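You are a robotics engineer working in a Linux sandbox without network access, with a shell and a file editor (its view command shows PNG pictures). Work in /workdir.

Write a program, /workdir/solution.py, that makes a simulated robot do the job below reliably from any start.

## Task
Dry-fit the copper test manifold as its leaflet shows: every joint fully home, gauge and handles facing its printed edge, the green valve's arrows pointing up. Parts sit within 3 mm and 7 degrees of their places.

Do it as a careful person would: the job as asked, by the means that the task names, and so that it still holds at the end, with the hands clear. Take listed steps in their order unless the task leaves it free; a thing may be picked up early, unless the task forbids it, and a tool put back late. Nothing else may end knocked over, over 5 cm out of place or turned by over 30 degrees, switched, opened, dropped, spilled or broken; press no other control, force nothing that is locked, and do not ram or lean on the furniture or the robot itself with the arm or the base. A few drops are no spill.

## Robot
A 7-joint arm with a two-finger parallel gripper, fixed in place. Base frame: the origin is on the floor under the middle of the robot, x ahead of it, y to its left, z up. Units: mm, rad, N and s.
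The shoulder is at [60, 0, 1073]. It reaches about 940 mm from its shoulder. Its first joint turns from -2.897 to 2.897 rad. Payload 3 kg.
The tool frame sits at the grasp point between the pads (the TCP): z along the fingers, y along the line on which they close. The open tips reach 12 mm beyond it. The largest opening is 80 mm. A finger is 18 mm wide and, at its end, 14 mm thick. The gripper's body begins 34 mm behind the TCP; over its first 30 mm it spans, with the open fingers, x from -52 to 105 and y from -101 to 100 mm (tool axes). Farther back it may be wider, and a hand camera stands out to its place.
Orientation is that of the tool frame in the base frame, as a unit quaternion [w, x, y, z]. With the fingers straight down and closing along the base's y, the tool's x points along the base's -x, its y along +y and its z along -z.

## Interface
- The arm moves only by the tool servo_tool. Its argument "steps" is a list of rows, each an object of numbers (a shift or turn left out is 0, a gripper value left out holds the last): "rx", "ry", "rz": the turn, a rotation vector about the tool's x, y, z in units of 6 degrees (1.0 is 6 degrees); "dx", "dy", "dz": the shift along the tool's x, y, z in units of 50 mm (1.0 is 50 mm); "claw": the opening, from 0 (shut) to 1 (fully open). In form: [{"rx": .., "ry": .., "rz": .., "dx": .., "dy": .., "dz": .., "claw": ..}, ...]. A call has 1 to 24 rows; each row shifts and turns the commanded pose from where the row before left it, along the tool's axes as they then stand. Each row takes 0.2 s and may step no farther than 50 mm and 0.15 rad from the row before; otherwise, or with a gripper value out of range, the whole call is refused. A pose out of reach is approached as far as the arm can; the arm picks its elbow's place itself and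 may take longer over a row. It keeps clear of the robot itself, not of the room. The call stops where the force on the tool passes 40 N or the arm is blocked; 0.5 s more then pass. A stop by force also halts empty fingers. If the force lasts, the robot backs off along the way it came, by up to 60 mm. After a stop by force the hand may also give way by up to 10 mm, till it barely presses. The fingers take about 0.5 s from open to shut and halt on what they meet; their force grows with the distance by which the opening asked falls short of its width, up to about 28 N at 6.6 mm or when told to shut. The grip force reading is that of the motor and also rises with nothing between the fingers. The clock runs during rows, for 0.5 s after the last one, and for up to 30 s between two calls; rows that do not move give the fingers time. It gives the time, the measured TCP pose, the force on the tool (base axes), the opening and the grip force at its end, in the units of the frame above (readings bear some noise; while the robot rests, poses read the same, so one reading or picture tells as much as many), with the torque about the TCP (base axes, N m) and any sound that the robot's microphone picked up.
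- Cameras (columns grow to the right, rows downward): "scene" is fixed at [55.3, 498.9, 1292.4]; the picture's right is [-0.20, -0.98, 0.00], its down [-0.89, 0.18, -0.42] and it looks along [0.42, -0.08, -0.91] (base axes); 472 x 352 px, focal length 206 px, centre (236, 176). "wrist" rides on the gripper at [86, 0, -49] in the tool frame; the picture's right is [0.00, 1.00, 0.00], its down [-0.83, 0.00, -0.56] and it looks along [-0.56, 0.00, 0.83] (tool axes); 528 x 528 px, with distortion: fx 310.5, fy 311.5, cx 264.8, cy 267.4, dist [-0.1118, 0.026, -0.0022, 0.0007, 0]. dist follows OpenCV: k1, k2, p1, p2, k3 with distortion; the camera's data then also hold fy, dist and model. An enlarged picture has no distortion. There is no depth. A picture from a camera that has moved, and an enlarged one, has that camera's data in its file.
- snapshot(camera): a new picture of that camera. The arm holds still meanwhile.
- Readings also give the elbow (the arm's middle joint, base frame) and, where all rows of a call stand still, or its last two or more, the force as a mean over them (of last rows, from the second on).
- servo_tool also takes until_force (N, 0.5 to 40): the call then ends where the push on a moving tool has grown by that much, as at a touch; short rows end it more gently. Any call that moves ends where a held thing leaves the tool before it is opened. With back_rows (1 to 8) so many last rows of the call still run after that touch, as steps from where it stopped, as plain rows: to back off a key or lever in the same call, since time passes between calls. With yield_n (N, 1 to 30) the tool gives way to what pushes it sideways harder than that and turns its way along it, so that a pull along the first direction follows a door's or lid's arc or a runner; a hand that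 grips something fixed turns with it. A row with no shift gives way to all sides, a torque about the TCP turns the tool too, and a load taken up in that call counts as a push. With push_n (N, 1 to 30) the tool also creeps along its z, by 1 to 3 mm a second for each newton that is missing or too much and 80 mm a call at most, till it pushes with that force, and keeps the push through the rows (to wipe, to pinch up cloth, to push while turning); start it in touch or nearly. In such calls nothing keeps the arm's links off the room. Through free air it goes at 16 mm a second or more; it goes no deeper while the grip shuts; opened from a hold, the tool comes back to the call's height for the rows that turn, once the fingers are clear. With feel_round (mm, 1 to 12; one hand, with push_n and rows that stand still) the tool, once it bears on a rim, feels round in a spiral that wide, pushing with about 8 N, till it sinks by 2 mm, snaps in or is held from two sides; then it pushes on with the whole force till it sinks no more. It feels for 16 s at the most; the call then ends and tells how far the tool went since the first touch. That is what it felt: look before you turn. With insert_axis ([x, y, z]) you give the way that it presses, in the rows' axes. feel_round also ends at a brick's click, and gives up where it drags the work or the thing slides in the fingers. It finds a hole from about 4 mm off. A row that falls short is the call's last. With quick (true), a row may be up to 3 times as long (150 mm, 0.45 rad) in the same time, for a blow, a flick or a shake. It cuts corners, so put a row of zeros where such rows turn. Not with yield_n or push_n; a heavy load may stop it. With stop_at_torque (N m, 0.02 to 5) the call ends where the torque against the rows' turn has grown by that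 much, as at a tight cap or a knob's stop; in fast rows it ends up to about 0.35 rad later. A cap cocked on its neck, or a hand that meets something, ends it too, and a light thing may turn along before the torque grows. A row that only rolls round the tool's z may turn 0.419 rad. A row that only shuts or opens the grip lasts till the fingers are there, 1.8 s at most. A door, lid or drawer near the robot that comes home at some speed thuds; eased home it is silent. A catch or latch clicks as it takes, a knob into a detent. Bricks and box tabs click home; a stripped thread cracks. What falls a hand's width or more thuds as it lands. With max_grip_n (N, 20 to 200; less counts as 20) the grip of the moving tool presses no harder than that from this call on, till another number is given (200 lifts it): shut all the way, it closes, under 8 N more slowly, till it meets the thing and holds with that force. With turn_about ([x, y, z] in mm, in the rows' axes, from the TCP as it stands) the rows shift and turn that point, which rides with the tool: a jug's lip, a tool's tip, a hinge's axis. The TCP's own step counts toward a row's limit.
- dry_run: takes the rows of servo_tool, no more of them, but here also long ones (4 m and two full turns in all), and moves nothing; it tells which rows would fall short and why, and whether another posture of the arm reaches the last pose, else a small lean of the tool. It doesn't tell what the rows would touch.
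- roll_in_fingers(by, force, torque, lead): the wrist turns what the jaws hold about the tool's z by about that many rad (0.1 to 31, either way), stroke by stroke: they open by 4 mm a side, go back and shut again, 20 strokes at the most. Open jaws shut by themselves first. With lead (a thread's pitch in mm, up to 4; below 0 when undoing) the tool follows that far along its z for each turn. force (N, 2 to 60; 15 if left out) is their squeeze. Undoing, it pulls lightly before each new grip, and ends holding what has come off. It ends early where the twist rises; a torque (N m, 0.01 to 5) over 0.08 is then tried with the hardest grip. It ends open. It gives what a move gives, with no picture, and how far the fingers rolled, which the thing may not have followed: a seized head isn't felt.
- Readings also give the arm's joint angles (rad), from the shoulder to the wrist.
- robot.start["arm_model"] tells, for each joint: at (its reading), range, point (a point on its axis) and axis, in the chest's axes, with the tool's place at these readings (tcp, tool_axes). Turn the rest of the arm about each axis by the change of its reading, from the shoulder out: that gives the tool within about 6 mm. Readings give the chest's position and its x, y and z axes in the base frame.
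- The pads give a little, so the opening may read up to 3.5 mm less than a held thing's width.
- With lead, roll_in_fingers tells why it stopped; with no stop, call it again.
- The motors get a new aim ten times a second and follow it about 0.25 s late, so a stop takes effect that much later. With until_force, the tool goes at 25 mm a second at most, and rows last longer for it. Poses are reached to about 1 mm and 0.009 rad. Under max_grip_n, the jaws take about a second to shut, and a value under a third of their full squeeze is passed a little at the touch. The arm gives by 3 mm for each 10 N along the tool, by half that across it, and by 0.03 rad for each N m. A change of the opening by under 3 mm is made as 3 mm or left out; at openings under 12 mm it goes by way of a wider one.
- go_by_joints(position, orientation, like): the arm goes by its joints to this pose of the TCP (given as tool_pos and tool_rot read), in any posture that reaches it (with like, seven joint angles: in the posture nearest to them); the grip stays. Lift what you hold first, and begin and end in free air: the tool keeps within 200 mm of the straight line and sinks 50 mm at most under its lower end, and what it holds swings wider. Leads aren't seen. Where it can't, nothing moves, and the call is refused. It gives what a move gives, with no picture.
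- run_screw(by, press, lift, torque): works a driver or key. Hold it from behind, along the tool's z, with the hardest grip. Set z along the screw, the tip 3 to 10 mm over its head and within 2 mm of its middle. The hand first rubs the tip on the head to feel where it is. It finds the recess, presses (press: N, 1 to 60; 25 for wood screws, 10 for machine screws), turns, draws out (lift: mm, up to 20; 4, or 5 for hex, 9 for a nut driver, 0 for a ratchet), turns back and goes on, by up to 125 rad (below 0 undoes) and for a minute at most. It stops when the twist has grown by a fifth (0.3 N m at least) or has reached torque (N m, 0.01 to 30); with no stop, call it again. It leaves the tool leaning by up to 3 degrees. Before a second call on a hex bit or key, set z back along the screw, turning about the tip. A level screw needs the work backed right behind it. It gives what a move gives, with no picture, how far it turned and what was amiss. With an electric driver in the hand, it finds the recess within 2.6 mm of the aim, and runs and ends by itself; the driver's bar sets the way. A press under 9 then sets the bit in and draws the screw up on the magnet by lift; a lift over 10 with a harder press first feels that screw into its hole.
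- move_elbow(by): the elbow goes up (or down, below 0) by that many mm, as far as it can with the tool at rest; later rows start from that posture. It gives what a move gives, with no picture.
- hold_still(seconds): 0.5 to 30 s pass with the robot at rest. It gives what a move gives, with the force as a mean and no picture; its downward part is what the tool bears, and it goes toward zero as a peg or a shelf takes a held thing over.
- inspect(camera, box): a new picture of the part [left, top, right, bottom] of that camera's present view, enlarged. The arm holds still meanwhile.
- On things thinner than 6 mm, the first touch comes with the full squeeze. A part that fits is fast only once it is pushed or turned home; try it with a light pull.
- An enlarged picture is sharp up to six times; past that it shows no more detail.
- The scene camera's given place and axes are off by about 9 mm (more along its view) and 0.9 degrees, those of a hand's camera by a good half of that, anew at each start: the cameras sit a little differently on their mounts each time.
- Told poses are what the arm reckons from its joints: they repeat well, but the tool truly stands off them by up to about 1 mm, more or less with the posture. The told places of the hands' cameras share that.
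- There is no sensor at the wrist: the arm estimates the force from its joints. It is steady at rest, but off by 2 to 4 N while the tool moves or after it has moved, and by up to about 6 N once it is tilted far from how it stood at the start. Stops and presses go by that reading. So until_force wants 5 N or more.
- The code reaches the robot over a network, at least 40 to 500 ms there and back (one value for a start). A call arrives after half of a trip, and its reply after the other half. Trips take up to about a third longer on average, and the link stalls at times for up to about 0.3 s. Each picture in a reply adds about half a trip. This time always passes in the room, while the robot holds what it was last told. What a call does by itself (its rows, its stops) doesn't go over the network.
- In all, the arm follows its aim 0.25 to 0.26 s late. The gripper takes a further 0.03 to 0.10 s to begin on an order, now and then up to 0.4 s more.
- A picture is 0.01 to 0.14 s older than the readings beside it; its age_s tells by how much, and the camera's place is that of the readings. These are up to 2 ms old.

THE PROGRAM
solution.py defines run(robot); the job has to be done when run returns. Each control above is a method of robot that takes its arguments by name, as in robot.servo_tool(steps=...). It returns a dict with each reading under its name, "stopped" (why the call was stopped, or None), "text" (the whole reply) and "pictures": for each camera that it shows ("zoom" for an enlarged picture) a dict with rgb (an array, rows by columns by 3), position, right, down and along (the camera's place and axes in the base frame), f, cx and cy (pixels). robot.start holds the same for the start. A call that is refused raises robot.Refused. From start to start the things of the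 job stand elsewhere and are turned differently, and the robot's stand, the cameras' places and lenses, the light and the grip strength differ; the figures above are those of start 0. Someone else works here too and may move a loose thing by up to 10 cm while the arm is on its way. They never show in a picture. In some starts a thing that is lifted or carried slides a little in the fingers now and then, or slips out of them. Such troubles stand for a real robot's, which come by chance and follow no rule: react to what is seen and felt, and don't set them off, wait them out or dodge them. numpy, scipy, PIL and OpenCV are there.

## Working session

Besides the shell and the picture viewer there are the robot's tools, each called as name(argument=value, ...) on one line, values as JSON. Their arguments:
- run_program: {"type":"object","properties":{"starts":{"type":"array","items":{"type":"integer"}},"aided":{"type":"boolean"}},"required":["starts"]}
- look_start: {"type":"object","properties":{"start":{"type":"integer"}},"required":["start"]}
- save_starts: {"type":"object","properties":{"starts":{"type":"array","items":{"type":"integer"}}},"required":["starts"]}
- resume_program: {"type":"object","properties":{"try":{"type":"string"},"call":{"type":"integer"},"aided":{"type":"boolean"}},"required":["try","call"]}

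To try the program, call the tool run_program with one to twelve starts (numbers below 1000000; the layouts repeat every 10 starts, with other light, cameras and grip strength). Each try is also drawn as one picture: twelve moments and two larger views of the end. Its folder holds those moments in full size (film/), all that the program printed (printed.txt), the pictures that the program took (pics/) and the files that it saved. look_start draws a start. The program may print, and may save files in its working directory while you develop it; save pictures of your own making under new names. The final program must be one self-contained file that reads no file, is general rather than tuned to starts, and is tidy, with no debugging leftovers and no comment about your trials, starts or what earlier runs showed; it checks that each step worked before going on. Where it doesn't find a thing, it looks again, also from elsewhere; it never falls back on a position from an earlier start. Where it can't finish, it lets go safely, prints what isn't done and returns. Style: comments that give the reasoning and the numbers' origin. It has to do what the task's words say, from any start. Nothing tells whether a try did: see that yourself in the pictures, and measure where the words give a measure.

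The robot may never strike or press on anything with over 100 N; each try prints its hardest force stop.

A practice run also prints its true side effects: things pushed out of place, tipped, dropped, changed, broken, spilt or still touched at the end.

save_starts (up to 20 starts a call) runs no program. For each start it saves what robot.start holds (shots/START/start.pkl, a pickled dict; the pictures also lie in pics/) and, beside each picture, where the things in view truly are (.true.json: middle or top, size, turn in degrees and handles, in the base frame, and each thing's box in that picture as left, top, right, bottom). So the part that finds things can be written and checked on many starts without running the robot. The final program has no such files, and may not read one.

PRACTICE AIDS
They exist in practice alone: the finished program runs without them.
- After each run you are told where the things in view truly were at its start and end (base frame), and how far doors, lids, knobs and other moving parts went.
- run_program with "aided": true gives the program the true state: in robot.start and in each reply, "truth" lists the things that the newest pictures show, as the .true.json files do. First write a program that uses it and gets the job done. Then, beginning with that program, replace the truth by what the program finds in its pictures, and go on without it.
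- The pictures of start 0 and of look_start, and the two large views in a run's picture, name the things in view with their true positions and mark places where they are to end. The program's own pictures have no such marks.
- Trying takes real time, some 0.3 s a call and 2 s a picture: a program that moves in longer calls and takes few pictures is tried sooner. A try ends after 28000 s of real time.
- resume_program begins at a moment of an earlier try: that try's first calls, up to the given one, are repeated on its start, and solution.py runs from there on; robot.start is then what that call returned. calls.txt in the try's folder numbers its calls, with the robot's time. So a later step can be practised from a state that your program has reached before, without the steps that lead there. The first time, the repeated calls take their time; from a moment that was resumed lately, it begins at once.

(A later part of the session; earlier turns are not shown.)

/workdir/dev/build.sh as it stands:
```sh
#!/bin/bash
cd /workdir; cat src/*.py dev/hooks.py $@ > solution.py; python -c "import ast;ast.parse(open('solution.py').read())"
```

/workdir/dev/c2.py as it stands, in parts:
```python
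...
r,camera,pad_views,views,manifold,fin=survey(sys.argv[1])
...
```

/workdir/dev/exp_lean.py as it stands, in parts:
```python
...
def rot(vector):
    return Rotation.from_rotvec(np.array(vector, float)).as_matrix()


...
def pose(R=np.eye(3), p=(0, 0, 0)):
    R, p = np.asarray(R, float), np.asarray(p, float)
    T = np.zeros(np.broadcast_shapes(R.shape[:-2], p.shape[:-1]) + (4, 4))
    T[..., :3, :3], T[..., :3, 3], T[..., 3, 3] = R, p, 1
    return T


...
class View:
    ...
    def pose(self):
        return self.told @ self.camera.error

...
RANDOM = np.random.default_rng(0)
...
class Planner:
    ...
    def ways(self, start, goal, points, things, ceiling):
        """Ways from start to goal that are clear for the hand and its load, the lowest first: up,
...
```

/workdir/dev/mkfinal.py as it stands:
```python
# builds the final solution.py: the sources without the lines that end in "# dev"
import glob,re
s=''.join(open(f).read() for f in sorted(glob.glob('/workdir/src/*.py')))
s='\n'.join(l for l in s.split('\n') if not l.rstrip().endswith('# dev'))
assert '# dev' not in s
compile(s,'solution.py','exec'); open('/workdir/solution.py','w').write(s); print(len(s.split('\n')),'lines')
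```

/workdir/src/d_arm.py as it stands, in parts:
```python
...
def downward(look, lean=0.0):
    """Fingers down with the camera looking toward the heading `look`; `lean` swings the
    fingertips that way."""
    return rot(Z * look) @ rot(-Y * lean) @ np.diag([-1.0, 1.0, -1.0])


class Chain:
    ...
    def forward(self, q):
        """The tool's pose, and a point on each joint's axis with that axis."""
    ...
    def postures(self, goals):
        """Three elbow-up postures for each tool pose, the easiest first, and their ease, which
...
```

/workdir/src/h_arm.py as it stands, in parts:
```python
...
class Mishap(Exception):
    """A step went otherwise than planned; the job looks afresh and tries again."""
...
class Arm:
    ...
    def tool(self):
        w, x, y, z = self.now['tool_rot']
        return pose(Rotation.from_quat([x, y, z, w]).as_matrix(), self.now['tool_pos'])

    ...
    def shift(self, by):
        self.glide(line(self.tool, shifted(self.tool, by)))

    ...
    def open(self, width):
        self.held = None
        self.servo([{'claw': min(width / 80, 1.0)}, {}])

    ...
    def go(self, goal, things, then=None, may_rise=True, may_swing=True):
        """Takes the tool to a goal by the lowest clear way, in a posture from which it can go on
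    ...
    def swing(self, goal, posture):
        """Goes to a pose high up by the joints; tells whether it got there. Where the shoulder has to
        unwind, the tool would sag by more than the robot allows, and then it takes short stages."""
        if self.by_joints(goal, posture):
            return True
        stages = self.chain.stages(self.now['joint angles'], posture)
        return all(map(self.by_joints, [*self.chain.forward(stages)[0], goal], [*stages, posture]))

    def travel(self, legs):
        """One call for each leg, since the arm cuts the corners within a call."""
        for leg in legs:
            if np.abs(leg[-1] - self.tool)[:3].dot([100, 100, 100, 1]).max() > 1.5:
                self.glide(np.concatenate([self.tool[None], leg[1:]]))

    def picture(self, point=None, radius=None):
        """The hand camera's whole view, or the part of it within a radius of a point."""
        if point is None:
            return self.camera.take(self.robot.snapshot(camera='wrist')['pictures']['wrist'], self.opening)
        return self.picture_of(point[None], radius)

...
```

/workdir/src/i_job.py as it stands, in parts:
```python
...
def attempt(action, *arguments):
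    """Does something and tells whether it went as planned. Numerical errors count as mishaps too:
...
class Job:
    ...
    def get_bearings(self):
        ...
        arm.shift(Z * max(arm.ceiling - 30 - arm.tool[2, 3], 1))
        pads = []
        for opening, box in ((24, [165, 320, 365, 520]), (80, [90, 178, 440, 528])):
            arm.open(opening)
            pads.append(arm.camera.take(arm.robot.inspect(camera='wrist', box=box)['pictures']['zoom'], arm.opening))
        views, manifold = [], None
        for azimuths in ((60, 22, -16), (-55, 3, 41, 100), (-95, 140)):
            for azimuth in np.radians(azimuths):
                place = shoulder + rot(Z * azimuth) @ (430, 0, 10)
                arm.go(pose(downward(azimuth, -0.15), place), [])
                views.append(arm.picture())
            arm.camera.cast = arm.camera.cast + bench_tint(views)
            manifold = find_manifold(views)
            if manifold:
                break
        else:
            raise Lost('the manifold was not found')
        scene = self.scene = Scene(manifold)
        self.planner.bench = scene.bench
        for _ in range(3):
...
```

View /workdir/runs/065_start8451/film/00_0s.png

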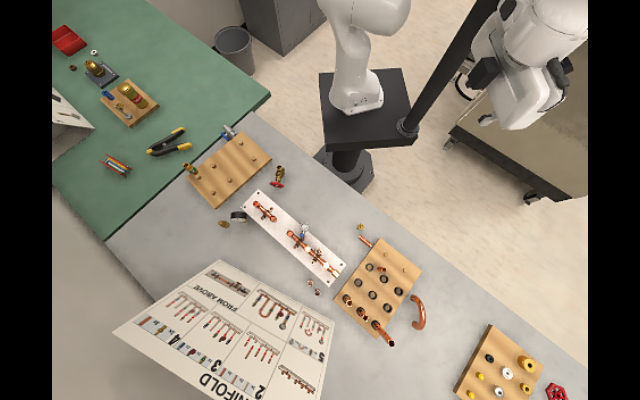

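View /workdir/runs/065_start8451/film/11_18s.png

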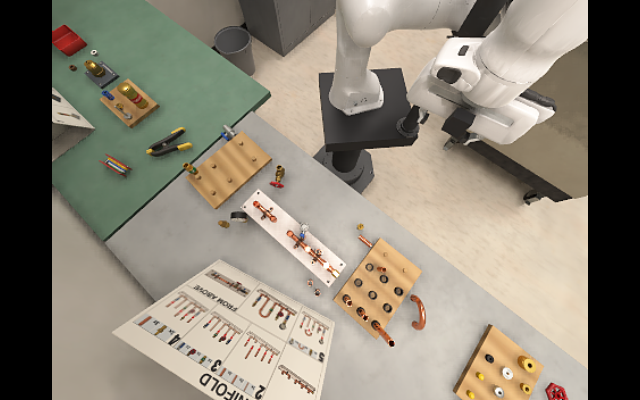

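```bash
cd /workdir && cat > dev/exp6.py <<'EOF'
def stretch_up(self):
    chain=self.chain
    for k in range(16):
        q = self.now['joint angles']
        print(k, self.now['t'], _N[0], np.round(self.now['tool_pos']), np.round(q,2), chain.forward(np.array([q]))[1][0,[3,5]].round().tolist())
        wishes = np.tile(np.array(q, float), (3, 1))
        wishes[0, 3] += np.clip(1.1 - q[3], -0.35, 0.35)
        wishes[1, 1] += np.clip(-q[1], -0.3, 0.3)
        wishes[2, 2] += np.clip(-q[2], -0.3, 0.3)
        wishes = wishes[np.abs(wishes - q).max(1) > 0.12]
        if not len(wishes):
            return True
        wishes = np.vstack([wishes, q + RANDOM.uniform(-0.3, 0.3, (30, 7))])
        if not any(map(self.by_joints, chain.forward(wishes)[0], wishes)):
            return False
def run(robot):
    job=Job(robot); arm=job.arm; ch=arm.chain
    print(robot.start['pictures']['scene']['position'])
    az=np.radians(60); goal=pose(downward(az,-0.15), ch.shoulder+rot(Z*az)@(430,0,10))
    q=ch.postures(goal[None])[0][0][0]
    arm.shift(Z*1)
    try: arm.go(goal, [])
    except Mishap as e: print(e)
    print(stretch_up(arm))
    print(arm.swing(goal,q), arm.now['t'], _N[0], arm.now['tool_pos'], arm.now['joint angles'])
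EOF
bash dev/build.sh dev/exp6.py; sed -n 1,80p src/i_job.py
```

```text
# ----------------------------------------------------------------------------- the job

HOVER = 13.0        # a part waits so far over its joint; the camera then still sees the rim below it
ASIDE = 130.0       # a part put down keeps so far from the sockets, out of the hand's way there
CLEARLY = 0.55      # with so many of its edges met, it's known how a part sits in the hand
# The tops of the stacks that a ball cock's lever pulls on, and how far behind its socket each is let
# go, try by try. It takes some 3 mm to rock all four joints back, but let go from that far, the light
# silencer's stack swings right over to the front again.
OVER_COCKS = {GAUGE: (3, 1.5, 4), SILENCER: (1.5, 0.5, 2.2)}


class Lost(Exception):
    """The job can't go on."""


def attempt(action, *arguments):
    """Does something and tells whether it went as planned. Numerical errors count as mishaps too:
    they come of pictures that show too little, and the next ones will differ."""
    try:
        action(*arguments)
    except (Mishap, ValueError, cv2.error) as mishap:
        log('MISHAP', mishap, '' if isinstance(mishap, Mishap) else __import__('traceback').format_exc())  # dev
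        print(f'Set back: {mishap}.')
        return False
    return True


class Job:
    def __init__(self, robot):
        self.arm = Arm(robot)
        self.planner, self.scene = self.arm.planner, None
        self.touched = False    # whether the hand has touched anything since the last inspection
        self.reseated = Counter()   # how often the part in each slot was put right
        self.missed = []        # where the last look before a grip didn't show the part
        self.trapped = None     # a part that the hand couldn't get at
        self.stalls = 0         # how often no way to free one was found since the last part was fitted
        self.unfound = Counter()    # the kinds that the last search of the whole bench left missing

    def things(self, *without):
        return self.scene.things(*without) if self.scene else []

    # ---- looking

    def tour(self, target, number, distances, pitches, radius=None, subject=None, lowest=0.0):
        """Pictures of a target from so many directions, as different as the arm can make them
        and, if there is a subject, with as little as possible in front of it."""
        arm, things = self.arm, self.things()
        poses, looks, costs = self.planner.viewpoints(arm.camera, target, distances, pitches, things, lowest)
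        costs += 0.3 * RANDOM.random(len(costs))    # so that looking again isn't looking the same way
        # The first look at the gauge is at its dial or its back.
        edge_on = 2 * ramp(np.abs(looks @ subject.pose[:3, 1]), 0.5, 0.2) if subject and subject.kind is GAUGE else 0
        if subject is not None:
            probes = apply(subject.pose, subject.kind.probes[:16])
            near = [(t.kind.shape, inverse(t.pose)) for t in self.things(subject) if t.distance(target) < 200]
            for i, eye in enumerate(apply(poses, arm.camera.in_tool[None, :3, 3])[:, 0]):
                hidden = [shape.hides(apply(into, eye), apply(into, probes), 3) for shape, into in near]
                costs[i] += 2.5 * np.any(hidden, 0).mean()
        views = []
        while len(views) < number and np.isfinite(costs).any():
            swing = np.abs(arm.chain.roll(poses) - arm.chain.roll(arm.tool))
            best = np.argmin(costs + 0.12 * swing + (0 if views else edge_on))
            try:
                arm.go(poses[best], things)
            except Mishap:
                log('view', sys.exc_info()[1])  # dev
                costs[best] = np.inf
                continue
            views.append(arm.picture(None if radius is None else target, radius))
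            costs += 3 * ramp(angle_between(looks, looks[best]), 1.1, 0)
        if subject is not None and not views:
            raise Mishap(f'the camera cannot get a look at the {subject.kind.name}')
        return views

    def overview(self, target, number):
        """Whole pictures from above everything on the bench."""
        return self.tour(target, number, (400, 460), (55, 68, 82), lowest=self.scene.bench + 295)

    def get_bearings(self):
```

run_program(starts=[8451], aided=true)

```text
start 8451: the program ran to its end; ended at 31 s after 26 calls; force stops 0; side effects: none; picture: runs/072_start8451/film.png
truly, at the start (base frame, mm): short copper riser middle [66.0, 592.0, 738.0], turned -135.0 degrees; blue ball cock middle [266.0, 544.0, 779.0], turned 162.0 degrees; short copper riser middle [225.0, 615.0, 774.0], turned -116.0 degrees; manifold gauge middle [473.0, 483.0, 770.0], turned 178.0 degrees; medium copper riser middle [152.0, 760.0, 785.0], turned -45.0 degrees; wheel valve middle [344.0, 342.0, 757.0], turned 163.0 degrees; hose tail middle [78.0, 545.0, 755.0], turned -53.0 degrees; medium copper riser middle [113.0, 799.0, 785.0], turned -45.0 degrees; check valve middle [648.0, 296.0, 777.0], turned 132.0 degrees; short copper riser middle [237.0, 734.0, 755.0], turned 47.0 degrees; return bend middle [-56.0, 817.0, 763.0], turned 82.0 degrees; long copper riser middle [74.0, 838.0, 821.0], turned -45.0 degrees; short copper riser middle [257.0, 704.0, 755.0], turned 28.0 degrees; blue ball cock middle [539.0, 137.0, 742.0], turned 39.0 degrees; short copper riser middle [36.0, 684.0, 773.0], turned 4.0 degrees; air silencer middle [535.0, 497.0, 755.0], turned 31.0 degrees
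truly, at the end (base frame, mm): short copper riser middle [66.0, 592.0, 738.0], turned -135.0 degrees; blue ball cock middle [266.0, 544.0, 779.0], turned 162.0 degrees; short copper riser middle [225.0, 615.0, 774.0], turned -116.0 degrees; manifold gauge middle [473.0, 483.0, 770.0], turned 178.0 degrees; medium copper riser middle [152.0, 760.0, 785.0], turned -45.0 degrees; wheel valve middle [344.0, 342.0, 757.0], turned 163.0 degrees; hose tail middle [78.0, 545.0, 755.0], turned -53.0 degrees; medium copper riser middle [113.0, 799.0, 785.0], turned -45.0 degrees; check valve middle [648.0, 296.0, 777.0], turned 132.0 degrees; short copper riser middle [237.0, 734.0, 755.0], turned 47.0 degrees; return bend middle [-56.0, 817.0, 763.0], turned 82.0 degrees; long copper riser middle [74.0, 838.0, 821.0], turned -45.0 degrees; short copper riser middle [257.0, 704.0, 755.0], turned 28.0 degrees; blue ball cock middle [539.0, 137.0, 742.0], turned 39.0 degrees; short copper riser middle [36.0, 684.0, 773.0], turned 4.0 degrees; air silencer middle [535.0, 497.0, 755.0], turned 31.0 degrees
[ 219.7  646.4 1451.8]
the arm fell short of a pose
0 2.8 2 [ -74.  383. 1099.] [ 0.42 -1.27  1.03  2.35  0.96  1.73  0.93] [[-233.0, -53.0, 1208.0], [-117.0, 309.0, 1307.0]]
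1 4.1 3 [-198.  421. 1182.] [ 0.44 -1.24  1.04  2.    0.94  1.7   0.94] [[-229.0, -56.0, 1214.0], [-237.0, 304.0, 1371.0]]
2 5.5 4 [-335.  409. 1256.] [ 0.62 -0.92  1.21  1.69  0.6   1.48  1.13] [[-174.0, -72.0, 1289.0], [-341.0, 257.0, 1422.0]]
3 6.8 5 [-452.  347. 1366.] [ 0.68 -0.77  1.32  1.35  0.4   1.42  1.23] [[-150.0, -67.0, 1314.0], [-407.0, 168.0, 1495.0]]
4 8.0 6 [-511.  274. 1452.] [ 0.68 -0.77  1.32  1.1   0.4   1.42  1.24] [[-149.0, -67.0, 1315.0], [-426.0, 88.0, 1546.0]]
5 9.2 7 [-414.  352. 1514.] [ 0.67 -0.47  1.32  1.09  0.42  1.43  1.23] [[-88.0, -15.0, 1364.0], [-307.0, 186.0, 1620.0]]
6 10.6 9 [-269.  410. 1590.] [ 0.67 -0.47  1.02  1.09  0.42  1.44  1.23] [[-66.0, -10.0, 1374.0], [-204.0, 210.0, 1669.0]]
7 12.5 12 [-350.  331. 1482.] [ 0.8  -0.61  1.02  1.26  0.54  1.63  1.25] [[-92.0, -56.0, 1356.0], [-277.0, 169.0, 1620.0]]
8 13.7 13 [-374.  290. 1539.] [ 0.8  -0.61  1.02  1.09  0.53  1.64  1.25] [[-91.0, -55.0, 1357.0], [-286.0, 117.0, 1652.0]]
9 15.8 16 [-492.  134. 1627.] [ 0.77 -0.68  1.05  0.8   0.79  1.47  1.01] [[-110.0, -65.0, 1344.0], [-329.0, -16.0, 1666.0]]
10 17.4 17 [-457.  257. 1548.] [ 0.77 -0.68  1.05  1.1   0.79  1.47  1.01] [[-110.0, -66.0, 1344.0], [-323.0, 97.0, 1632.0]]
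11 18.7 19 [-324.  290. 1646.] [ 0.78 -0.68  0.75  1.1   0.78  1.46  1.02] [[-86.0, -66.0, 1357.0], [-221.0, 95.0, 1690.0]]
12 20.8 21 [-174.  281. 1726.] [ 0.82 -0.66  0.46  1.1   0.74  1.45  1.02] [[-59.0, -74.0, 1368.0], [-115.0, 64.0, 1731.0]]
13 22.8 22 [ -44.  420. 1684.] [ 0.79 -0.37  0.47  1.09  0.76  1.46  1.02] [[2.0, -5.0, 1394.0], [19.0, 207.0, 1724.0]]
14 24.1 23 [  75.  540. 1591.] [ 0.76 -0.07  0.49  1.1   0.77  1.45  1.02] [[69.0, 62.0, 1394.0], [151.0, 339.0, 1660.0]]
15 26.1 24 [ 239.  502. 1599.] [ 0.61 -0.08  0.33  1.1   0.79  1.46  1.02] [[88.0, 52.0, 1394.0], [251.0, 287.0, 1664.0]]
None
True 30.8 26 [274.9, 372.9, 1082.7] [0.993, -0.274, 0.051, 2.311, 0.012, 1.253, -0.01]
```

```bash
cd /workdir && python - <<'EOF'
import re
p='src/h_arm.py'; s=open(p).read()
old='''    def travel(self, legs):'''
new='''    def go_overhead(self, goal):
        """Goes to a pose by way of standing the arm upright, elbow first, which frees it from a mast
        in its crook. The robot refuses steps that meet its stand; one at random then opens other ways."""
        for _ in range(24):
            now = np.array(self.now['joint angles'])
            steps = np.diag(np.clip([0, 0, 0, 0.8, 0, 0, 0] - now, -0.3, 0.3))[[3, 1, 2]]
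            steps = steps[np.abs(steps).max(1) > 0.12]
            if not len(steps):
                break
            postures = now + np.vstack([steps, RANDOM.uniform(-0.3, 0.3, (30, 7))])
            tools = self.chain.forward(postures)[0]
            high = tools[:, 2, 3] > min(self.tool[2, 3], self.ceiling + 200)
            any(map(self.by_joints, tools[high], postures[high]))
        if not self.swing(goal, self.chain.postures(goal[None])[0][0, 0]):
            raise Mishap("the arm is caught on the robot's stand")

    def travel(self, legs):'''
assert s.count(old)==1
open(p,'w').write(s.replace(old,new))
p='src/i_job.py'; s=open(p).read()
old='''                place = shoulder + rot(Z * azimuth) @ (430, 0, 10)
                arm.go(pose(downward(azimuth, -0.15), place), [])
                views.append(arm.picture())
'''
new='''                lookout = pose(downward(azimuth, -0.15), shoulder + rot(Z * azimuth) @ (430, 0, 10))
                if not attempt(arm.go, lookout, []):
                    arm.go_overhead(lookout)
                views.append(arm.picture())
'''
assert s.count(old)==1
open(p,'w').write(s.replace(old,new))
EOF
cat > dev/exp6.py <<'EOF'
def run(robot):
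    job=Job(robot); arm=job.arm; ch=arm.chain
    az=np.radians(60); goal=pose(downward(az,-0.15), ch.shoulder+rot(Z*az)@(430,0,10))
    arm.shift(Z*1)
    old=arm.by_joints
    def bj(g,p):
        r=old(g,p)
        if r: print(arm.now['t'], _N[0], np.round(arm.now['tool_pos']), np.round(arm.now['joint angles'],2))
        return r
    arm.by_joints=bj
    if not attempt(arm.go, goal, []):
        arm.go_overhead(goal)
    print(arm.now['t'], _N[0], arm.now['tool_pos'], arm.now['joint angles'])
EOF
bash dev/build.sh dev/exp6.py; grep -n "get_bearings" -B6 -A12 src/i_job.py | tail -40
```

```text
74-        return views
75-
76-    def overview(self, target, number):
77-        """Whole pictures from above everything on the bench."""
78-        return self.tour(target, number, (400, 460), (55, 68, 82), lowest=self.scene.bench + 295)
79-
80:    def get_bearings(self):
81-        """Finds the manifold, calibrates the camera on it and surveys the bench."""
82-        arm, shoulder = self.arm, self.arm.chain.shoulder
83-        arm.shift(Z * max(arm.ceiling - 30 - arm.tool[2, 3], 1))
84-        pads = []
85-        for opening, box in ((24, [165, 320, 365, 520]), (80, [90, 178, 440, 528])):
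86-            arm.open(opening)
87-            pads.append(arm.camera.take(arm.robot.inspect(camera='wrist', box=box)['pictures']['zoom'], arm.opening))
88-        views, manifold = [], None
89-        for azimuths in ((60, 22, -16), (-55, 3, 41, 100), (-95, 140)):
90-            for azimuth in np.radians(azimuths):
91-                lookout = pose(downward(azimuth, -0.15), shoulder + rot(Z * azimuth) @ (430, 0, 10))
92-                if not attempt(arm.go, lookout, []):
--
748-            raise
749-
750-    def build(self):
751-        """Always works at the first slot that isn't filled and checked. Later work may turn a handle
752-        or lift a joint, so it ends with an inspection in which nothing has to be touched. The top
753-        parts' heights tell of all the joints below them."""
754:        if not any(attempt(self.get_bearings) for _ in range(3)):
755-            raise Lost('the bench could not be surveyed')
756-        telling = {s for s in SLOTS if not s.kind.spins or all(s not in other.below for other in SLOTS)}
757-        steps = Counter()
758-        while True:
759-            self.touched = False
760-            while slot := next((slot for slot in SLOTS if slot not in self.scene.sound), None):
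761-                log('=====', slot.name, self.arm.now['t'])  # dev
762-                steps[slot] += 1
763-                if steps[slot] > 25:
764-                    raise Lost(f'{slot.name} could not be fitted')
765-                attempt(self.step, slot)
766-            if not self.touched:
```

run_program(starts=[8451], aided=true)

```text
start 8451: the program ran to its end; ended at 31 s after 26 calls; force stops 0; side effects: none; picture: runs/073_start8451/film.png
truly, at the start (base frame, mm): short copper riser middle [66.0, 592.0, 738.0], turned -135.0 degrees; blue ball cock middle [266.0, 544.0, 779.0], turned 162.0 degrees; short copper riser middle [225.0, 615.0, 774.0], turned -116.0 degrees; manifold gauge middle [473.0, 483.0, 770.0], turned 178.0 degrees; medium copper riser middle [152.0, 760.0, 785.0], turned -45.0 degrees; wheel valve middle [344.0, 342.0, 757.0], turned 163.0 degrees; hose tail middle [78.0, 545.0, 755.0], turned -53.0 degrees; medium copper riser middle [113.0, 799.0, 785.0], turned -45.0 degrees; check valve middle [648.0, 296.0, 777.0], turned 132.0 degrees; short copper riser middle [237.0, 734.0, 755.0], turned 47.0 degrees; return bend middle [-56.0, 817.0, 763.0], turned 82.0 degrees; long copper riser middle [74.0, 838.0, 821.0], turned -45.0 degrees; short copper riser middle [257.0, 704.0, 755.0], turned 28.0 degrees; blue ball cock middle [539.0, 137.0, 742.0], turned 39.0 degrees; short copper riser middle [36.0, 684.0, 773.0], turned 4.0 degrees; air silencer middle [535.0, 497.0, 755.0], turned 31.0 degrees
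truly, at the end (base frame, mm): short copper riser middle [66.0, 592.0, 738.0], turned -135.0 degrees; blue ball cock middle [266.0, 544.0, 779.0], turned 162.0 degrees; short copper riser middle [225.0, 615.0, 774.0], turned -116.0 degrees; manifold gauge middle [473.0, 483.0, 770.0], turned 178.0 degrees; medium copper riser middle [152.0, 760.0, 785.0], turned -45.0 degrees; wheel valve middle [344.0, 342.0, 757.0], turned 163.0 degrees; hose tail middle [78.0, 545.0, 755.0], turned -53.0 degrees; medium copper riser middle [113.0, 799.0, 785.0], turned -45.0 degrees; check valve middle [648.0, 296.0, 777.0], turned 132.0 degrees; short copper riser middle [237.0, 734.0, 755.0], turned 47.0 degrees; return bend middle [-56.0, 817.0, 763.0], turned 82.0 degrees; long copper riser middle [74.0, 838.0, 821.0], turned -45.0 degrees; short copper riser middle [257.0, 704.0, 755.0], turned 28.0 degrees; blue ball cock middle [539.0, 137.0, 742.0], turned 39.0 degrees; short copper riser middle [36.0, 684.0, 773.0], turned 4.0 degrees; air silencer middle [535.0, 497.0, 755.0], turned 31.0 degrees
Set back: the arm fell short of a pose.
4.1 3 [-179.  419. 1171.] [ 0.42 -1.26  1.03  2.05  0.96  1.72  0.94]
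5.3 4 [-295.  418. 1235.] [ 0.56 -1.04  1.13  1.78  0.74  1.56  1.06]
6.6 5 [-406.  379. 1317.] [ 0.73 -0.66  1.35  1.51  0.29  1.39  1.3 ]
7.9 6 [-476.  312. 1439.] [ 0.72 -0.67  1.35  1.2   0.3   1.39  1.3 ]
9.3 7 [-518.  210. 1547.] [ 0.72 -0.67  1.36  0.9   0.3   1.4   1.3 ]
11.3 8 [-402.  311. 1613.] [ 0.72 -0.38  1.33  0.91  0.33  1.4   1.29]
12.7 10 [-264.  373. 1672.] [ 0.71 -0.38  1.04  0.89  0.33  1.4   1.29]
14.3 15 [-140.  401. 1732.] [ 0.61 -0.13  1.09  0.65  0.36  1.47  1.48]
15.6 17 [ -71.  450. 1717.] [ 0.61 -0.03  1.04  0.68  0.42  1.47  1.46]
16.6 18 [ -75.  487. 1668.] [ 0.61 -0.02  1.05  0.8   0.41  1.47  1.46]
18.1 19 [  76.  501. 1671.] [ 0.47 -0.02  0.89  0.78  0.41  1.48  1.46]
19.5 20 [ 225.  470. 1673.] [ 0.33 -0.01  0.73  0.78  0.42  1.48  1.46]
20.9 21 [ 357.  398. 1674.] [ 0.19 -0.01  0.57  0.77  0.41  1.48  1.47]
22.9 22 [ 460.  291. 1676.] [0.06 0.   0.41 0.75 0.4  1.5  1.47]
24.1 23 [ 528.  161. 1676.] [-0.09  0.    0.26  0.75  0.41  1.5   1.47]
25.3 24 [ 553.   37. 1676.] [-0.21  0.    0.12  0.74  0.41  1.5   1.48]
26.5 25 [ 553.  -22. 1676.] [-0.27 -0.    0.06  0.75  0.41  1.5   1.48]
30.6 26 [ 275.  373. 1083.] [ 1.01 -0.27  0.03  2.31  0.    1.25 -0.  ]
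30.6 26 [274.9, 372.7, 1083.0] [1.014, -0.274, 0.033, 2.309, 0.005, 1.255, -0.003]
```

```bash
cd /workdir && python dev/mkfinal.py && python dev/lint.py; cp solution.py dev/bak/final_074.py; rm -rf dev/bak/src_074; cp -r src dev/bak/src_074; diff dev/bak/final_065.py solution.py; wc -l solution.py
```

```text
2804 lines
long lines []
unused def run
[]
1997a1998,2013
>     def go_overhead(self, goal):
>         """Goes to a pose by way of standing the arm upright, elbow first, which frees it from a mast
>         in its crook. The robot refuses steps that meet its stand; one at random then opens other ways."""
>         for _ in range(24):
>             now = np.array(self.now['joint angles'])
>             steps = np.diag(np.clip([0, 0, 0, 0.8, 0, 0, 0] - now, -0.3, 0.3))[[3, 1, 2]]
>             steps = steps[np.abs(steps).max(1) > 0.12]
>             if not len(steps):
>                 break
>             postures = now + np.vstack([steps, RANDOM.uniform(-0.3, 0.3, (30, 7))])
>             tools = self.chain.forward(postures)[0]
>             high = tools[:, 2, 3] > min(self.tool[2, 3], self.ceiling + 200)
>             any(map(self.by_joints, tools[high], postures[high]))
>         if not self.swing(goal, self.chain.postures(goal[None])[0][0, 0]):
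>             raise Mishap("the arm is caught on the robot's stand")
> 
2109,2110c2125,2127
<                 place = shoulder + rot(Z * azimuth) @ (430, 0, 10)
<                 arm.go(pose(downward(azimuth, -0.15), place), [])
---
>                 lookout = pose(downward(azimuth, -0.15), shoulder + rot(Z * azimuth) @ (430, 0, 10))
>                 if not attempt(arm.go, lookout, []):
>                     arm.go_overhead(lookout)
2803 solution.py
```

run_program(starts=[8455,8456,8457,8458,8459])

```text
start 8455: the program ran to its end; ended at 1276 s after 664 calls; force stops 0; side effects: none; picture: runs/074_start8455/film.png
truly, at the start (base frame, mm): short copper riser middle [114.0, 431.0, 755.0], turned 151.0 degrees; blue ball cock middle [602.0, 275.0, 778.0], turned -134.0 degrees; short copper riser middle [388.0, 598.0, 755.0], turned 110.0 degrees; manifold gauge middle [720.0, 318.0, 770.0], turned 11.0 degrees; wheel valve middle [395.0, 295.0, 757.0], turned 106.0 degrees; hose tail middle [242.0, 796.0, 755.0], turned 21.0 degrees; check valve middle [484.0, 263.0, 759.0], turned 81.0 degrees; short copper riser middle [105.0, 702.0, 738.0], turned -129.0 degrees; return bend middle [355.0, 472.0, 782.0], turned -55.0 degrees; long copper riser middle [187.0, 716.0, 821.0], turned -38.0 degrees; short copper riser middle [257.0, 335.0, 755.0], turned 136.0 degrees; blue ball cock middle [296.0, 261.0, 760.0], turned 27.0 degrees; short copper riser middle [298.0, 394.0, 755.0], turned -158.0 degrees; air silencer middle [550.0, 314.0, 774.0], turned -137.0 degrees; fittings board middle [605.0, 165.0, 747.0], turned -39.0 degrees
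truly, at the end (base frame, mm): short copper riser middle [523.0, 339.0, 871.0], turned 158.0 degrees; blue ball cock middle [304.0, 545.0, 834.0], turned -45.0 degrees; short copper riser middle [311.0, 552.0, 797.0], turned -21.0 degrees; manifold gauge middle [310.0, 551.0, 918.0], turned -46.0 degrees; medium copper riser middle [364.0, 498.0, 809.0], turned 119.0 degrees; wheel valve middle [346.0, 481.0, 856.0], turned -45.0 degrees; hose tail middle [362.0, 496.0, 892.0], turned -172.0 degrees; medium copper riser middle [417.0, 446.0, 809.0], turned -19.0 degrees; check valve middle [417.0, 446.0, 858.0], turned 62.0 degrees; short copper riser middle [417.0, 446.0, 894.0], turned 98.0 degrees; return bend middle [444.0, 419.0, 934.0], turned 135.0 degrees; long copper riser middle [470.0, 393.0, 845.0], turned 12.0 degrees; short copper riser middle [310.0, 551.0, 871.0], turned 141.0 degrees; blue ball cock middle [516.0, 333.0, 834.0], turned -46.0 degrees; air silencer middle [522.0, 339.0, 903.0], turned -134.0 degrees; fittings board middle [605.0, 165.0, 747.0], turned -39.0 degrees
Set back: the silencer slipped out of the fingers.
The manifold is dry-fitted and checked.

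start 8456: the program ran to its end; ended at 1814 s after 694 calls; force stops 0; side effects: mf check on the floor; picture: runs/074_start8456/film.png
truly, at the start (base frame, mm): blue ball cock middle [199.0, 365.0, 760.0], turned -72.0 degrees; manifold gauge middle [604.0, 222.0, 788.0], turned 69.0 degrees; medium copper riser middle [231.0, 749.0, 785.0], turned -51.0 degrees; wheel valve middle [538.0, 59.0, 757.0], turned -14.0 degrees; hose tail middle [-12.0, 797.0, 755.0], turned -52.0 degrees; medium copper riser middle [196.0, 792.0, 785.0], turned -51.0 degrees; check valve middle [269.0, 273.0, 759.0], turned -120.0 degrees; short copper riser middle [280.0, 383.0, 755.0], turned 26.0 degrees; return bend middle [45.0, 568.0, 763.0], turned -163.0 degrees; long copper riser middle [162.0, 835.0, 821.0], turned -51.0 degrees; short copper riser middle [93.0, 665.0, 773.0], turned -176.0 degrees; blue ball cock middle [408.0, 284.0, 760.0], turned -23.0 degrees; short copper riser middle [114.0, 829.0, 773.0], turned 0.0 degrees; air silencer middle [320.0, 345.0, 755.0], turned -72.0 degrees; fittings board middle [530.0, 247.0, 747.0], turned -45.0 degrees; spring clamp middle [791.0, 155.0, 742.0], turned 25.0 degrees
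truly, at the end (base frame, mm): short copper riser middle [45.0, 468.0, 755.0], turned -4.0 degrees; blue ball cock middle [446.0, 403.0, 834.0], turned -45.0 degrees; short copper riser middle [93.0, 511.0, 755.0], turned -60.0 degrees; manifold gauge middle [604.0, 222.0, 788.0], turned 69.0 degrees; medium copper riser middle [293.0, 569.0, 810.0], turned -50.0 degrees; wheel valve middle [276.0, 551.0, 856.0], turned -45.0 degrees; hose tail middle [-12.0, 797.0, 755.0], turned -52.0 degrees; medium copper riser middle [347.0, 516.0, 809.0], turned 6.0 degrees; check valve middle [12.0, 295.0, 13.0], turned 33.0 degrees; return bend middle [45.0, 568.0, 763.0], turned -163.0 degrees; long copper riser middle [400.0, 463.0, 845.0], turned -27.0 degrees; short copper riser middle [452.0, 410.0, 797.0], turned 6.0 degrees; blue ball cock middle [234.0, 616.0, 834.0], turned -45.0 degrees; short copper riser middle [114.0, 829.0, 773.0], turned 0.0 degrees; air silencer middle [320.0, 345.0, 755.0], turned -72.0 degrees; spring housing middle [919.0, -57.0, 794.0], turned -45.0 degrees
Set back: the ball cock slipped out of the fingers.
Set back: the ball cock is not where it was seen.
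Set back: the ball cock slipped out of the fingers.
Set back: the ball cock is not where it was seen.
Set back: the check valve slipped out of the fingers.
Set back: the check valve slipped out of the fingers.
Stopped, since no check valve can be found.
Not done: the check valve over socket 3, the short riser over socket 1, the short riser over socket 5, the hose tail over socket 2, the short riser over socket 3, the silencer over socket 5, the gauge over socket 1, the return bend over socket 3 and 4.

start 8457: the program ran to its end; ended at 1616 s after 685 calls; force stops 18, the hardest at 61 N; side effects: none; picture: runs/074_start8457/film.png
truly, at the start (base frame, mm): short copper riser middle [536.0, 628.0, 755.0], turned -76.0 degrees; blue ball cock middle [567.0, 28.0, 760.0], turned 8.0 degrees; short copper riser middle [435.0, 545.0, 755.0], turned 12.0 degrees; manifold gauge middle [506.0, -66.0, 788.0], turned 91.0 degrees; medium copper riser middle [695.0, 480.0, 785.0], turned -90.0 degrees; wheel valve middle [745.0, 55.0, 757.0], turned 13.0 degrees; hose tail middle [545.0, 426.0, 755.0], turned 143.0 degrees; medium copper riser middle [695.0, 535.0, 785.0], turned -90.0 degrees; check valve middle [721.0, 154.0, 759.0], turned -31.0 degrees; short copper riser middle [676.0, 324.0, 774.0], turned 37.0 degrees; return bend middle [447.0, 308.0, 763.0], turned 167.0 degrees; long copper riser middle [695.0, 590.0, 821.0], turned -90.0 degrees; short copper riser middle [628.0, 314.0, 774.0], turned 178.0 degrees; blue ball cock middle [428.0, 144.0, 760.0], turned 72.0 degrees; short copper riser middle [749.0, 547.0, 755.0], turned 165.0 degrees; air silencer middle [513.0, -152.0, 773.0], turned 112.0 degrees
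truly, at the end (base frame, mm): short copper riser middle [658.0, 70.0, 871.0], turned -102.0 degrees; blue ball cock middle [650.0, 370.0, 834.0], turned -90.0 degrees; short copper riser middle [660.0, 70.0, 797.0], turned 63.0 degrees; manifold gauge middle [506.0, -66.0, 788.0], turned 91.0 degrees; medium copper riser middle [660.0, 295.0, 809.0], turned -51.0 degrees; wheel valve middle [480.0, 162.0, 757.0], turned -44.0 degrees; hose tail middle [495.0, 177.0, 793.0], turned -22.0 degrees; medium copper riser middle [660.0, 220.0, 809.0], turned -39.0 degrees; check valve middle [660.0, 220.0, 858.0], turned -90.0 degrees; short copper riser middle [676.0, 324.0, 774.0], turned 37.0 degrees; return bend middle [447.0, 308.0, 763.0], turned 167.0 degrees; long copper riser middle [660.0, 145.0, 845.0], turned -66.0 degrees; short copper riser middle [660.0, 370.0, 797.0], turned 121.0 degrees; blue ball cock middle [650.0, 70.0, 834.0], turned -90.0 degrees; short copper riser middle [659.0, 370.0, 871.0], turned -161.0 degrees; air silencer middle [513.0, -152.0, 773.0], turned 112.0 degrees
he force on the tool passed its limit at 40 N (the readings are from after the stop); the commanded pose is now the measured one).
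Set back: the arm was stopped on its way (stopped in row 3: the force on the tool passed its limit at 46 N (the readings are from after the stop); the commanded pose is now the measured one).
Set back: the arm was stopped on its way (stopped in row 3: the force on the tool passed its limit at 46 N (the readings are from after the stop); the commanded pose is now the measured one).
Set back: the arm was stopped on its way (stopped in row 3: the force on the tool passed its limit at 40 N (the readings are from after the stop); the commanded pose is now the measured one).
Set back: the arm was stopped on its way (stopped in row 3: the force on the tool passed its limit at 40 N (the readings are from after the stop); the commanded pose is now the measured one).
Set back: the arm was stopped on its way (stopped in row 3: the force on the tool passed its limit at 40 N (the readings are from after the stop); the commanded pose is now the measured one).
Set back: the arm was stopped on its way (stopped in row 3: the force on the tool passed its limit at 40 N (the readings are from after the stop); the commanded pose is now the measured one).
Set back: the arm was stopped on its way (stopped in row 3: the force on the tool passed its limit at 40 N (the readings are from after the stop); the commanded pose is now the measured one).
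Set back: the arm was stopped on its way (stopped in row 3: the force on the tool passed its limit at 40 N (the readings are from after the stop); the commanded pose is now the measured one).
Set back: the arm was stopped on its way (stopped in row 3: the force on the tool passed its limit at 47 N (the readings are from after the stop); the commanded pose is now the measured one).
Set back: the arm was stopped on its way (stopped in row 3: the force on the tool passed its limit at 46 N (the readings are from after the stop); the commanded pose is now the measured one).
Stopped, since the wheel valve over socket 2 could not be fitted.
Set back: the arm was stopped on its way (stopped in row 3: the force on the tool passed its limit at 45 N (the readings are from after the stop); the commanded pose is now the measured one).
Not done: the wheel valve over socket 2, the hose tail over socket 2, the short riser over socket 3, the silencer over socket 5, the gauge over socket 1, the return bend over socket 3 and 4.

start 8458: the program ran to its end; ended at 1476 s after 746 calls; force stops 0; side effects: none; picture: runs/074_start8458/film.png
truly, at the start (base frame, mm): short copper riser middle [742.0, 381.0, 755.0], turned -142.0 degrees; blue ball cock middle [538.0, -258.0, 778.0], turned 99.0 degrees; short copper riser middle [704.0, 348.0, 755.0], turned -133.0 degrees; manifold gauge middle [499.0, -32.0, 770.0], turned -155.0 degrees; medium copper riser middle [645.0, 380.0, 785.0], turned -90.0 degrees; wheel valve middle [697.0, -159.0, 775.0], turned -83.0 degrees; hose tail middle [410.0, 201.0, 755.0], turned -166.0 degrees; medium copper riser middle [645.0, 435.0, 785.0], turned -90.0 degrees; check valve middle [631.0, -320.0, 743.0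], turned -152.0 degrees; short copper riser middle [375.0, 286.0, 755.0], turned 49.0 degrees; return bend middle [456.0, 272.0, 763.0], turned -137.0 degrees; long copper riser middle [645.0, 490.0, 821.0], turned -90.0 degrees; short copper riser middle [485.0, 534.0, 755.0], turned -52.0 degrees; blue ball cock middle [364.0, -154.0, 760.0], turned 48.0 degrees; short copper riser middle [528.0, 549.0, 738.0], turned 0.0 degrees; air silencer middle [435.0, -332.0, 755.0], turned 4.0 degrees
truly, at the end (base frame, mm): short copper riser middle [610.0, -30.0, 797.0], turned 164.0 degrees; blue ball cock middle [601.0, 270.0, 834.0], turned -90.0 degrees; short copper riser middle [610.0, 270.0, 797.0], turned 9.0 degrees; manifold gauge middle [609.0, 270.0, 918.0], turned -91.0 degrees; medium copper riser middle [609.0, 195.0, 810.0], turned 51.0 degrees; wheel valve middle [585.0, 195.0, 856.0], turned -90.0 degrees; hose tail middle [607.0, 195.0, 892.0], turned -102.0 degrees; medium copper riser middle [610.0, 120.0, 809.0], turned -130.0 degrees; check valve middle [610.0, 120.0, 858.0], turned -8.0 degrees; short copper riser middle [609.0, -30.0, 871.0], turned 138.0 degrees; return bend middle [610.0, 82.0, 934.0], turned -90.0 degrees; long copper riser middle [610.0, 45.0, 845.0], turned -153.0 degrees; short copper riser middle [609.0, 270.0, 871.0], turned 7.0 degrees; blue ball cock middle [601.0, -30.0, 834.0], turned -89.0 degrees; short copper riser middle [610.0, 120.0, 894.0], turned -120.0 degrees; air silencer middle [609.0, -30.0, 903.0], turned 11.0 degrees
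Set back: the ball cock slipped out of the fingers.
Set back: the short riser slipped out of the fingers.
Set back: the short riser seems to have been moved.
Set back: the short riser slipped out of the fingers.
The manifold is dry-fitted and checked.

start 8459: the program ran to its end; ended at 1577 s after 791 calls; force stops 0; side effects: none; picture: runs/074_start8459/film.png
truly, at the start (base frame, mm): short copper riser middle [534.0, 316.0, 774.0], turned 162.0 degrees; blue ball cock middle [390.0, 45.0, 760.0], turned -158.0 degrees; short copper riser middle [403.0, 177.0, 755.0], turned -33.0 degrees; manifold gauge middle [602.0, -24.0, 789.0], turned 124.0 degrees; medium copper riser middle [577.0, 360.0, 785.0], turned -82.0 degrees; wheel valve middle [319.0, -121.0, 757.0], turned 157.0 degrees; hose tail middle [341.0, 358.0, 755.0], turned 13.0 degrees; medium copper riser middle [569.0, 414.0, 785.0], turned -82.0 degrees; check valve middle [469.0, -26.0, 759.0], turned -2.0 degrees; short copper riser middle [313.0, 401.0, 755.0], turned -2.0 degrees; return bend middle [471.0, 587.0, 763.0], turned 149.0 degrees; long copper riser middle [561.0, 469.0, 821.0], turned -82.0 degrees; short copper riser middle [527.0, 32.0, 774.0], turned 89.0 degrees; blue ball cock middle [478.0, -330.0, 760.0], turned 95.0 degrees; short copper riser middle [591.0, 551.0, 755.0], turned -118.0 degrees; air silencer middle [685.0, 73.0, 755.0], turned -89.0 degrees
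truly, at the end (base frame, mm): short copper riser middle [560.0, 270.0, 797.0], turned 177.0 degrees; blue ball cock middle [551.0, 270.0, 834.0], turned -91.0 degrees; short copper riser middle [560.0, 270.0, 871.0], turned -21.0 degrees; manifold gauge middle [559.0, 270.0, 918.0], turned -91.0 degrees; medium copper riser middle [559.0, 195.0, 810.0], turned -83.0 degrees; wheel valve middle [535.0, 195.0, 856.0], turned -89.0 degrees; hose tail middle [557.0, 195.0, 892.0], turned 137.0 degrees; medium copper riser middle [560.0, 120.0, 809.0], turned -139.0 degrees; check valve middle [560.0, 120.0, 858.0], turned -99.0 degrees; short copper riser middle [559.0, -30.0, 871.0], turned 155.0 degrees; return bend middle [560.0, 82.0, 934.0], turned -90.0 degrees; long copper riser middle [560.0, 45.0, 845.0], turned -161.0 degrees; blue ball cock middle [550.0, -30.0, 834.0], turned -90.0 degrees; short copper riser middle [560.0, 120.0, 894.0], turned 75.0 degrees; air silencer middle [558.0, -29.0, 903.0], turned 15.0 degrees; fittings board middle [500.0, -200.0, 747.0], turned -90.0 degrees
Set back: the medium riser slipped out of the fingers.
Set back: the short riser slipped out of the fingers.
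Set back: the short riser slipped out of the fingers.
Set back: the silencer slipped out of the fingers.
The manifold is dry-fitted and checked.
```

```bash
cd /workdir; cut -c1-200 runs/074_start8457/printed.txt | head -24; tail -130 runs/074_start8457/calls.txt | awk '{printf "%s:%s:%s ", $1,$2,substr($4,1,5)}'; echo; cat dev/k14.py; cat dev/k13.py
```

```text
Set back: the fingers did not close on the wheel valve as planned.
Set back: the wheel valve is not where it was seen.
Set back: the arm was stopped on its way (stopped in row 4: the force on the tool passed its limit at 61 N (the readings are from after the stop); the commanded pose is now the measured one).
Set back: the arm was stopped on its way (stopped in row 4: the force on the tool passed its limit at 50 N (the readings are from after the stop); the commanded pose is now the measured one).
Set back: the hose tail has swivelled in the fingers, so its place is chosen anew.
Set back: the hose tail has swivelled in the fingers, so its place is chosen anew.
Set back: the arm was stopped on its way (stopped in row 3: the force on the tool passed its limit at 51 N (the readings are from after the stop); the commanded pose is now the measured one).
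Set back: the arm was stopped on its way (stopped in row 3: the force on the tool passed its limit at 54 N (the readings are from after the stop); the commanded pose is now the measured one).
Set back: the arm was stopped on its way (stopped in row 3: the force on the tool passed its limit at 53 N (the readings are from after the stop); the commanded pose is now the measured one).
Set back: the arm was stopped on its way (stopped in row 3: the force on the tool passed its limit at 40 N (the readings are from after the stop); the commanded pose is now the measured one).
Set back: the arm was stopped on its way (stopped in row 3: the force on the tool passed its limit at 40 N (the readings are from after the stop); the commanded pose is now the measured one).
Set back: the arm was stopped on its way (stopped in row 3: the force on the tool passed its limit at 46 N (the readings are from after the stop); the commanded pose is now the measured one).
Set back: the arm was stopped on its way (stopped in row 3: the force on the tool passed its limit at 46 N (the readings are from after the stop); the commanded pose is now the measured one).
Set back: the arm was stopped on its way (stopped in row 3: the force on the tool passed its limit at 40 N (the readings are from after the stop); the commanded pose is now the measured one).
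Set back: the arm was stopped on its way (stopped in row 3: the force on the tool passed its limit at 40 N (the readings are from after the stop); the commanded pose is now the measured one).
Set back: the arm was stopped on its way (stopped in row 3: the force on the tool passed its limit at 40 N (the readings are from after the stop); the commanded pose is now the measured one).
Set back: the arm was stopped on its way (stopped in row 3: the force on the tool passed its limit at 40 N (the readings are from after the stop); the commanded pose is now the measured one).
Set back: the arm was stopped on its way (stopped in row 3: the force on the tool passed its limit at 40 N (the readings are from after the stop); the commanded pose is now the measured one).
Set back: the arm was stopped on its way (stopped in row 3: the force on the tool passed its limit at 40 N (the readings are from after the stop); the commanded pose is now the measured one).
Set back: the arm was stopped on its way (stopped in row 3: the force on the tool passed its limit at 47 N (the readings are from after the stop); the commanded pose is now the measured one).
Set back: the arm was stopped on its way (stopped in row 3: the force on the tool passed its limit at 46 N (the readings are from after the stop); the commanded pose is now the measured one).
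Stopped, since the wheel valve over socket 2 could not be fitted.
Set back: the arm was stopped on its way (stopped in row 3: the force on the tool passed its limit at 45 N (the readings are from after the stop); the commanded pose is now the measured one).
Not done: the wheel valve over socket 2, the hose tail over socket 2, the short riser over socket 3, the silencer over socket 5, the gauge over socket 1, the return bend over socket 3 and 4.
556:1355.8:servo 557:1357.8:servo 558:1359.5:servo 559:1362.9:servo 560:1363.3:inspe 561:1367.8:servo 562:1368.2:inspe 563:1378.0:servo 564:1379.2:servo 565:1380.3:servo 566:1380.6:inspe 567:1385.4:servo 568:1385.8:inspe 569:1392.6:servo 570:1393.7:servo 571:1394.0:inspe 572:1396.1:servo 573:1397.8:servo 574:1400.0:servo 575:1401.8:servo 576:1403.2:servo 577:1405.0:servo 578:1408.6:servo 579:1409.7:servo 580:1410.0:inspe 581:1411.9:servo 582:1412.2:inspe 583:1413.9:servo 584:1415.0:servo 585:1418.8:servo 586:1419.8:servo 587:1421.4:servo 588:1423.4:servo 589:1424.9:servo 590:1426.9:servo 591:1427.3:inspe 592:1431.5:servo 593:1431.9:inspe 594:1434.8:servo 595:1435.1:inspe 596:1436.5:servo 597:1440.9:servo 598:1442.1:servo 599:1442.4:inspe 600:1474.4:servo 601:1474.7:inspe 602:1479.0:servo 603:1479.3:inspe 604:1484.1:servo 605:1484.4:inspe 606:1486.2:servo 607:1487.8:servo 608:1490.1:servo 609:1492.0:servo 610:1495.2:servo 611:1495.5:inspe 612:1498.4:servo 613:1501.7:servo 614:1502.1:inspe 615:1503.6:servo 616:1507.5:servo 617:1509.4:servo 618:1509.7:inspe 619:1512.4:servo 620:1515.1:servo 621:1517.9:servo 622:1519.9:servo 623:1521.0:servo 624:1521.3:inspe 625:1524.1:servo 626:1526.5:servo 627:1528.1:servo 628:1530.0:servo 629:1531.0:servo 630:1531.4:inspe 631:1535.2:servo 632:1535.6:inspe 633:1538.2:servo 634:1538.5:inspe 635:1540.4:servo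 636:1542.1:servo 637:1542.4:inspe 638:1544.6:servo 639:1548.1:servo 640:1548.4:inspe 641:1550.5:servo 642:1552.7:servo 643:1553.0:inspe 644:1555.0:servo 645:1556.6:servo 646:1556.9:inspe 647:1558.5:servo 648:1560.0:servo 649:1560.4:inspe 650:1562.4:servo 651:1564.1:servo 652:1564.4:inspe 653:1566.4:servo 654:1568.0:servo 655:1568.4:inspe 656:1570.3:servo 657:1572.2:servo 658:1572.6:inspe 659:1574.5:servo 660:1576.2:servo 661:1576.6:inspe 662:1579.0:servo 663:1580.7:servo 664:1581.0:inspe 665:1583.1:servo 666:1584.6:servo 667:1585.0:inspe 668:1587.3:servo 669:1588.7:servo 670:1589.0:inspe 671:1591.5:servo 672:1593.7:servo 673:1594.0:inspe 674:1596.8:servo 675:1598.3:servo 676:1598.7:inspe 677:1601.4:servo 678:1604.4:servo 679:1604.7:inspe 680:1606.9:servo 681:1608.3:servo 682:1609.8:servo 683:1611.8:servo 684:1613.5:servo 685:1616.2:servo 
import json,glob,os,sys
run,a,b=sys.argv[1],int(sys.argv[2]),int(sys.argv[3])
fs=sorted(glob.glob(f'/workdir/runs/{run}/pics/*.json'),key=lambda s:int(os.path.basename(s).split('_')[0]))
fs=iter([f for f in fs if not os.path.basename(f).startswith('000')])
for l in open(f'/workdir/runs/{run}/calls.txt'):
    c=l.split()
    if not c[0].isdigit(): continue
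    f=next(fs) if c[3] in('inspect','snapshot') else None
    if a<=int(c[0])<=b:
        if f: d=json.load(open(f)); print(c[0],c[1],os.path.basename(f)[:-5], [round(x) for x in d['position']], [round(x,2) for x in d['along']])
        else: print(c[0],c[1],end='; ')
import glob,os,re,pickle,numpy as np
np.set_printoptions(suppress=True,precision=0,linewidth=200)
def loadall(p):
    out=[]
    with open(p,'rb') as h:
        while True:
            try: out.append(pickle.load(h))
            except Exception: break
    return out
for d in sorted(glob.glob('/workdir/runs/*')):
    if not os.path.exists(d+'/log.txt') or not os.path.exists(d+'/states.pkl'): continue
    L=open(d+'/log.txt').read()
    if 'slipped out' not in L: continue
    S=loadall(d+'/states.pkl')
    for i,(n,name,k,st) in enumerate(S[:-2]):
        nxt=S[i+1][3]
        if st.get('held') and 'manifold' in st and not nxt['held'] and re.search(r'\[%d \d+s\]   reply.*left the tool'%n,L):
            M=st['manifold']; kind=st['held'][0]
            T=nxt['tool']@st['held'][1]; p=(T[:3,3]+T[:3,2]*27-M[:3,3])@M[:3,:3]
            before=[t[1][:3,3] for t in st['loose'] if t[0]==kind]
            found=None
            for m in range(i+1,min(i+120,len(S))):
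                c=[t for t in S[m][3]['loose'] if t[0]==kind and all(np.linalg.norm(t[1][:3,3]-b)>12 for b in before)]
                if c: found=(c[0][1][:3,3]+c[0][1][:3,2]*27-M[:3,3])@M[:3,:3]; break
            print(d[-14:],n,'went',round(np.linalg.norm((nxt['tool']-st['tool'])[:3,3])),f'{kind:13s}',p,found,None if found is None else round(np.linalg.norm((found-p)[:2])))
```

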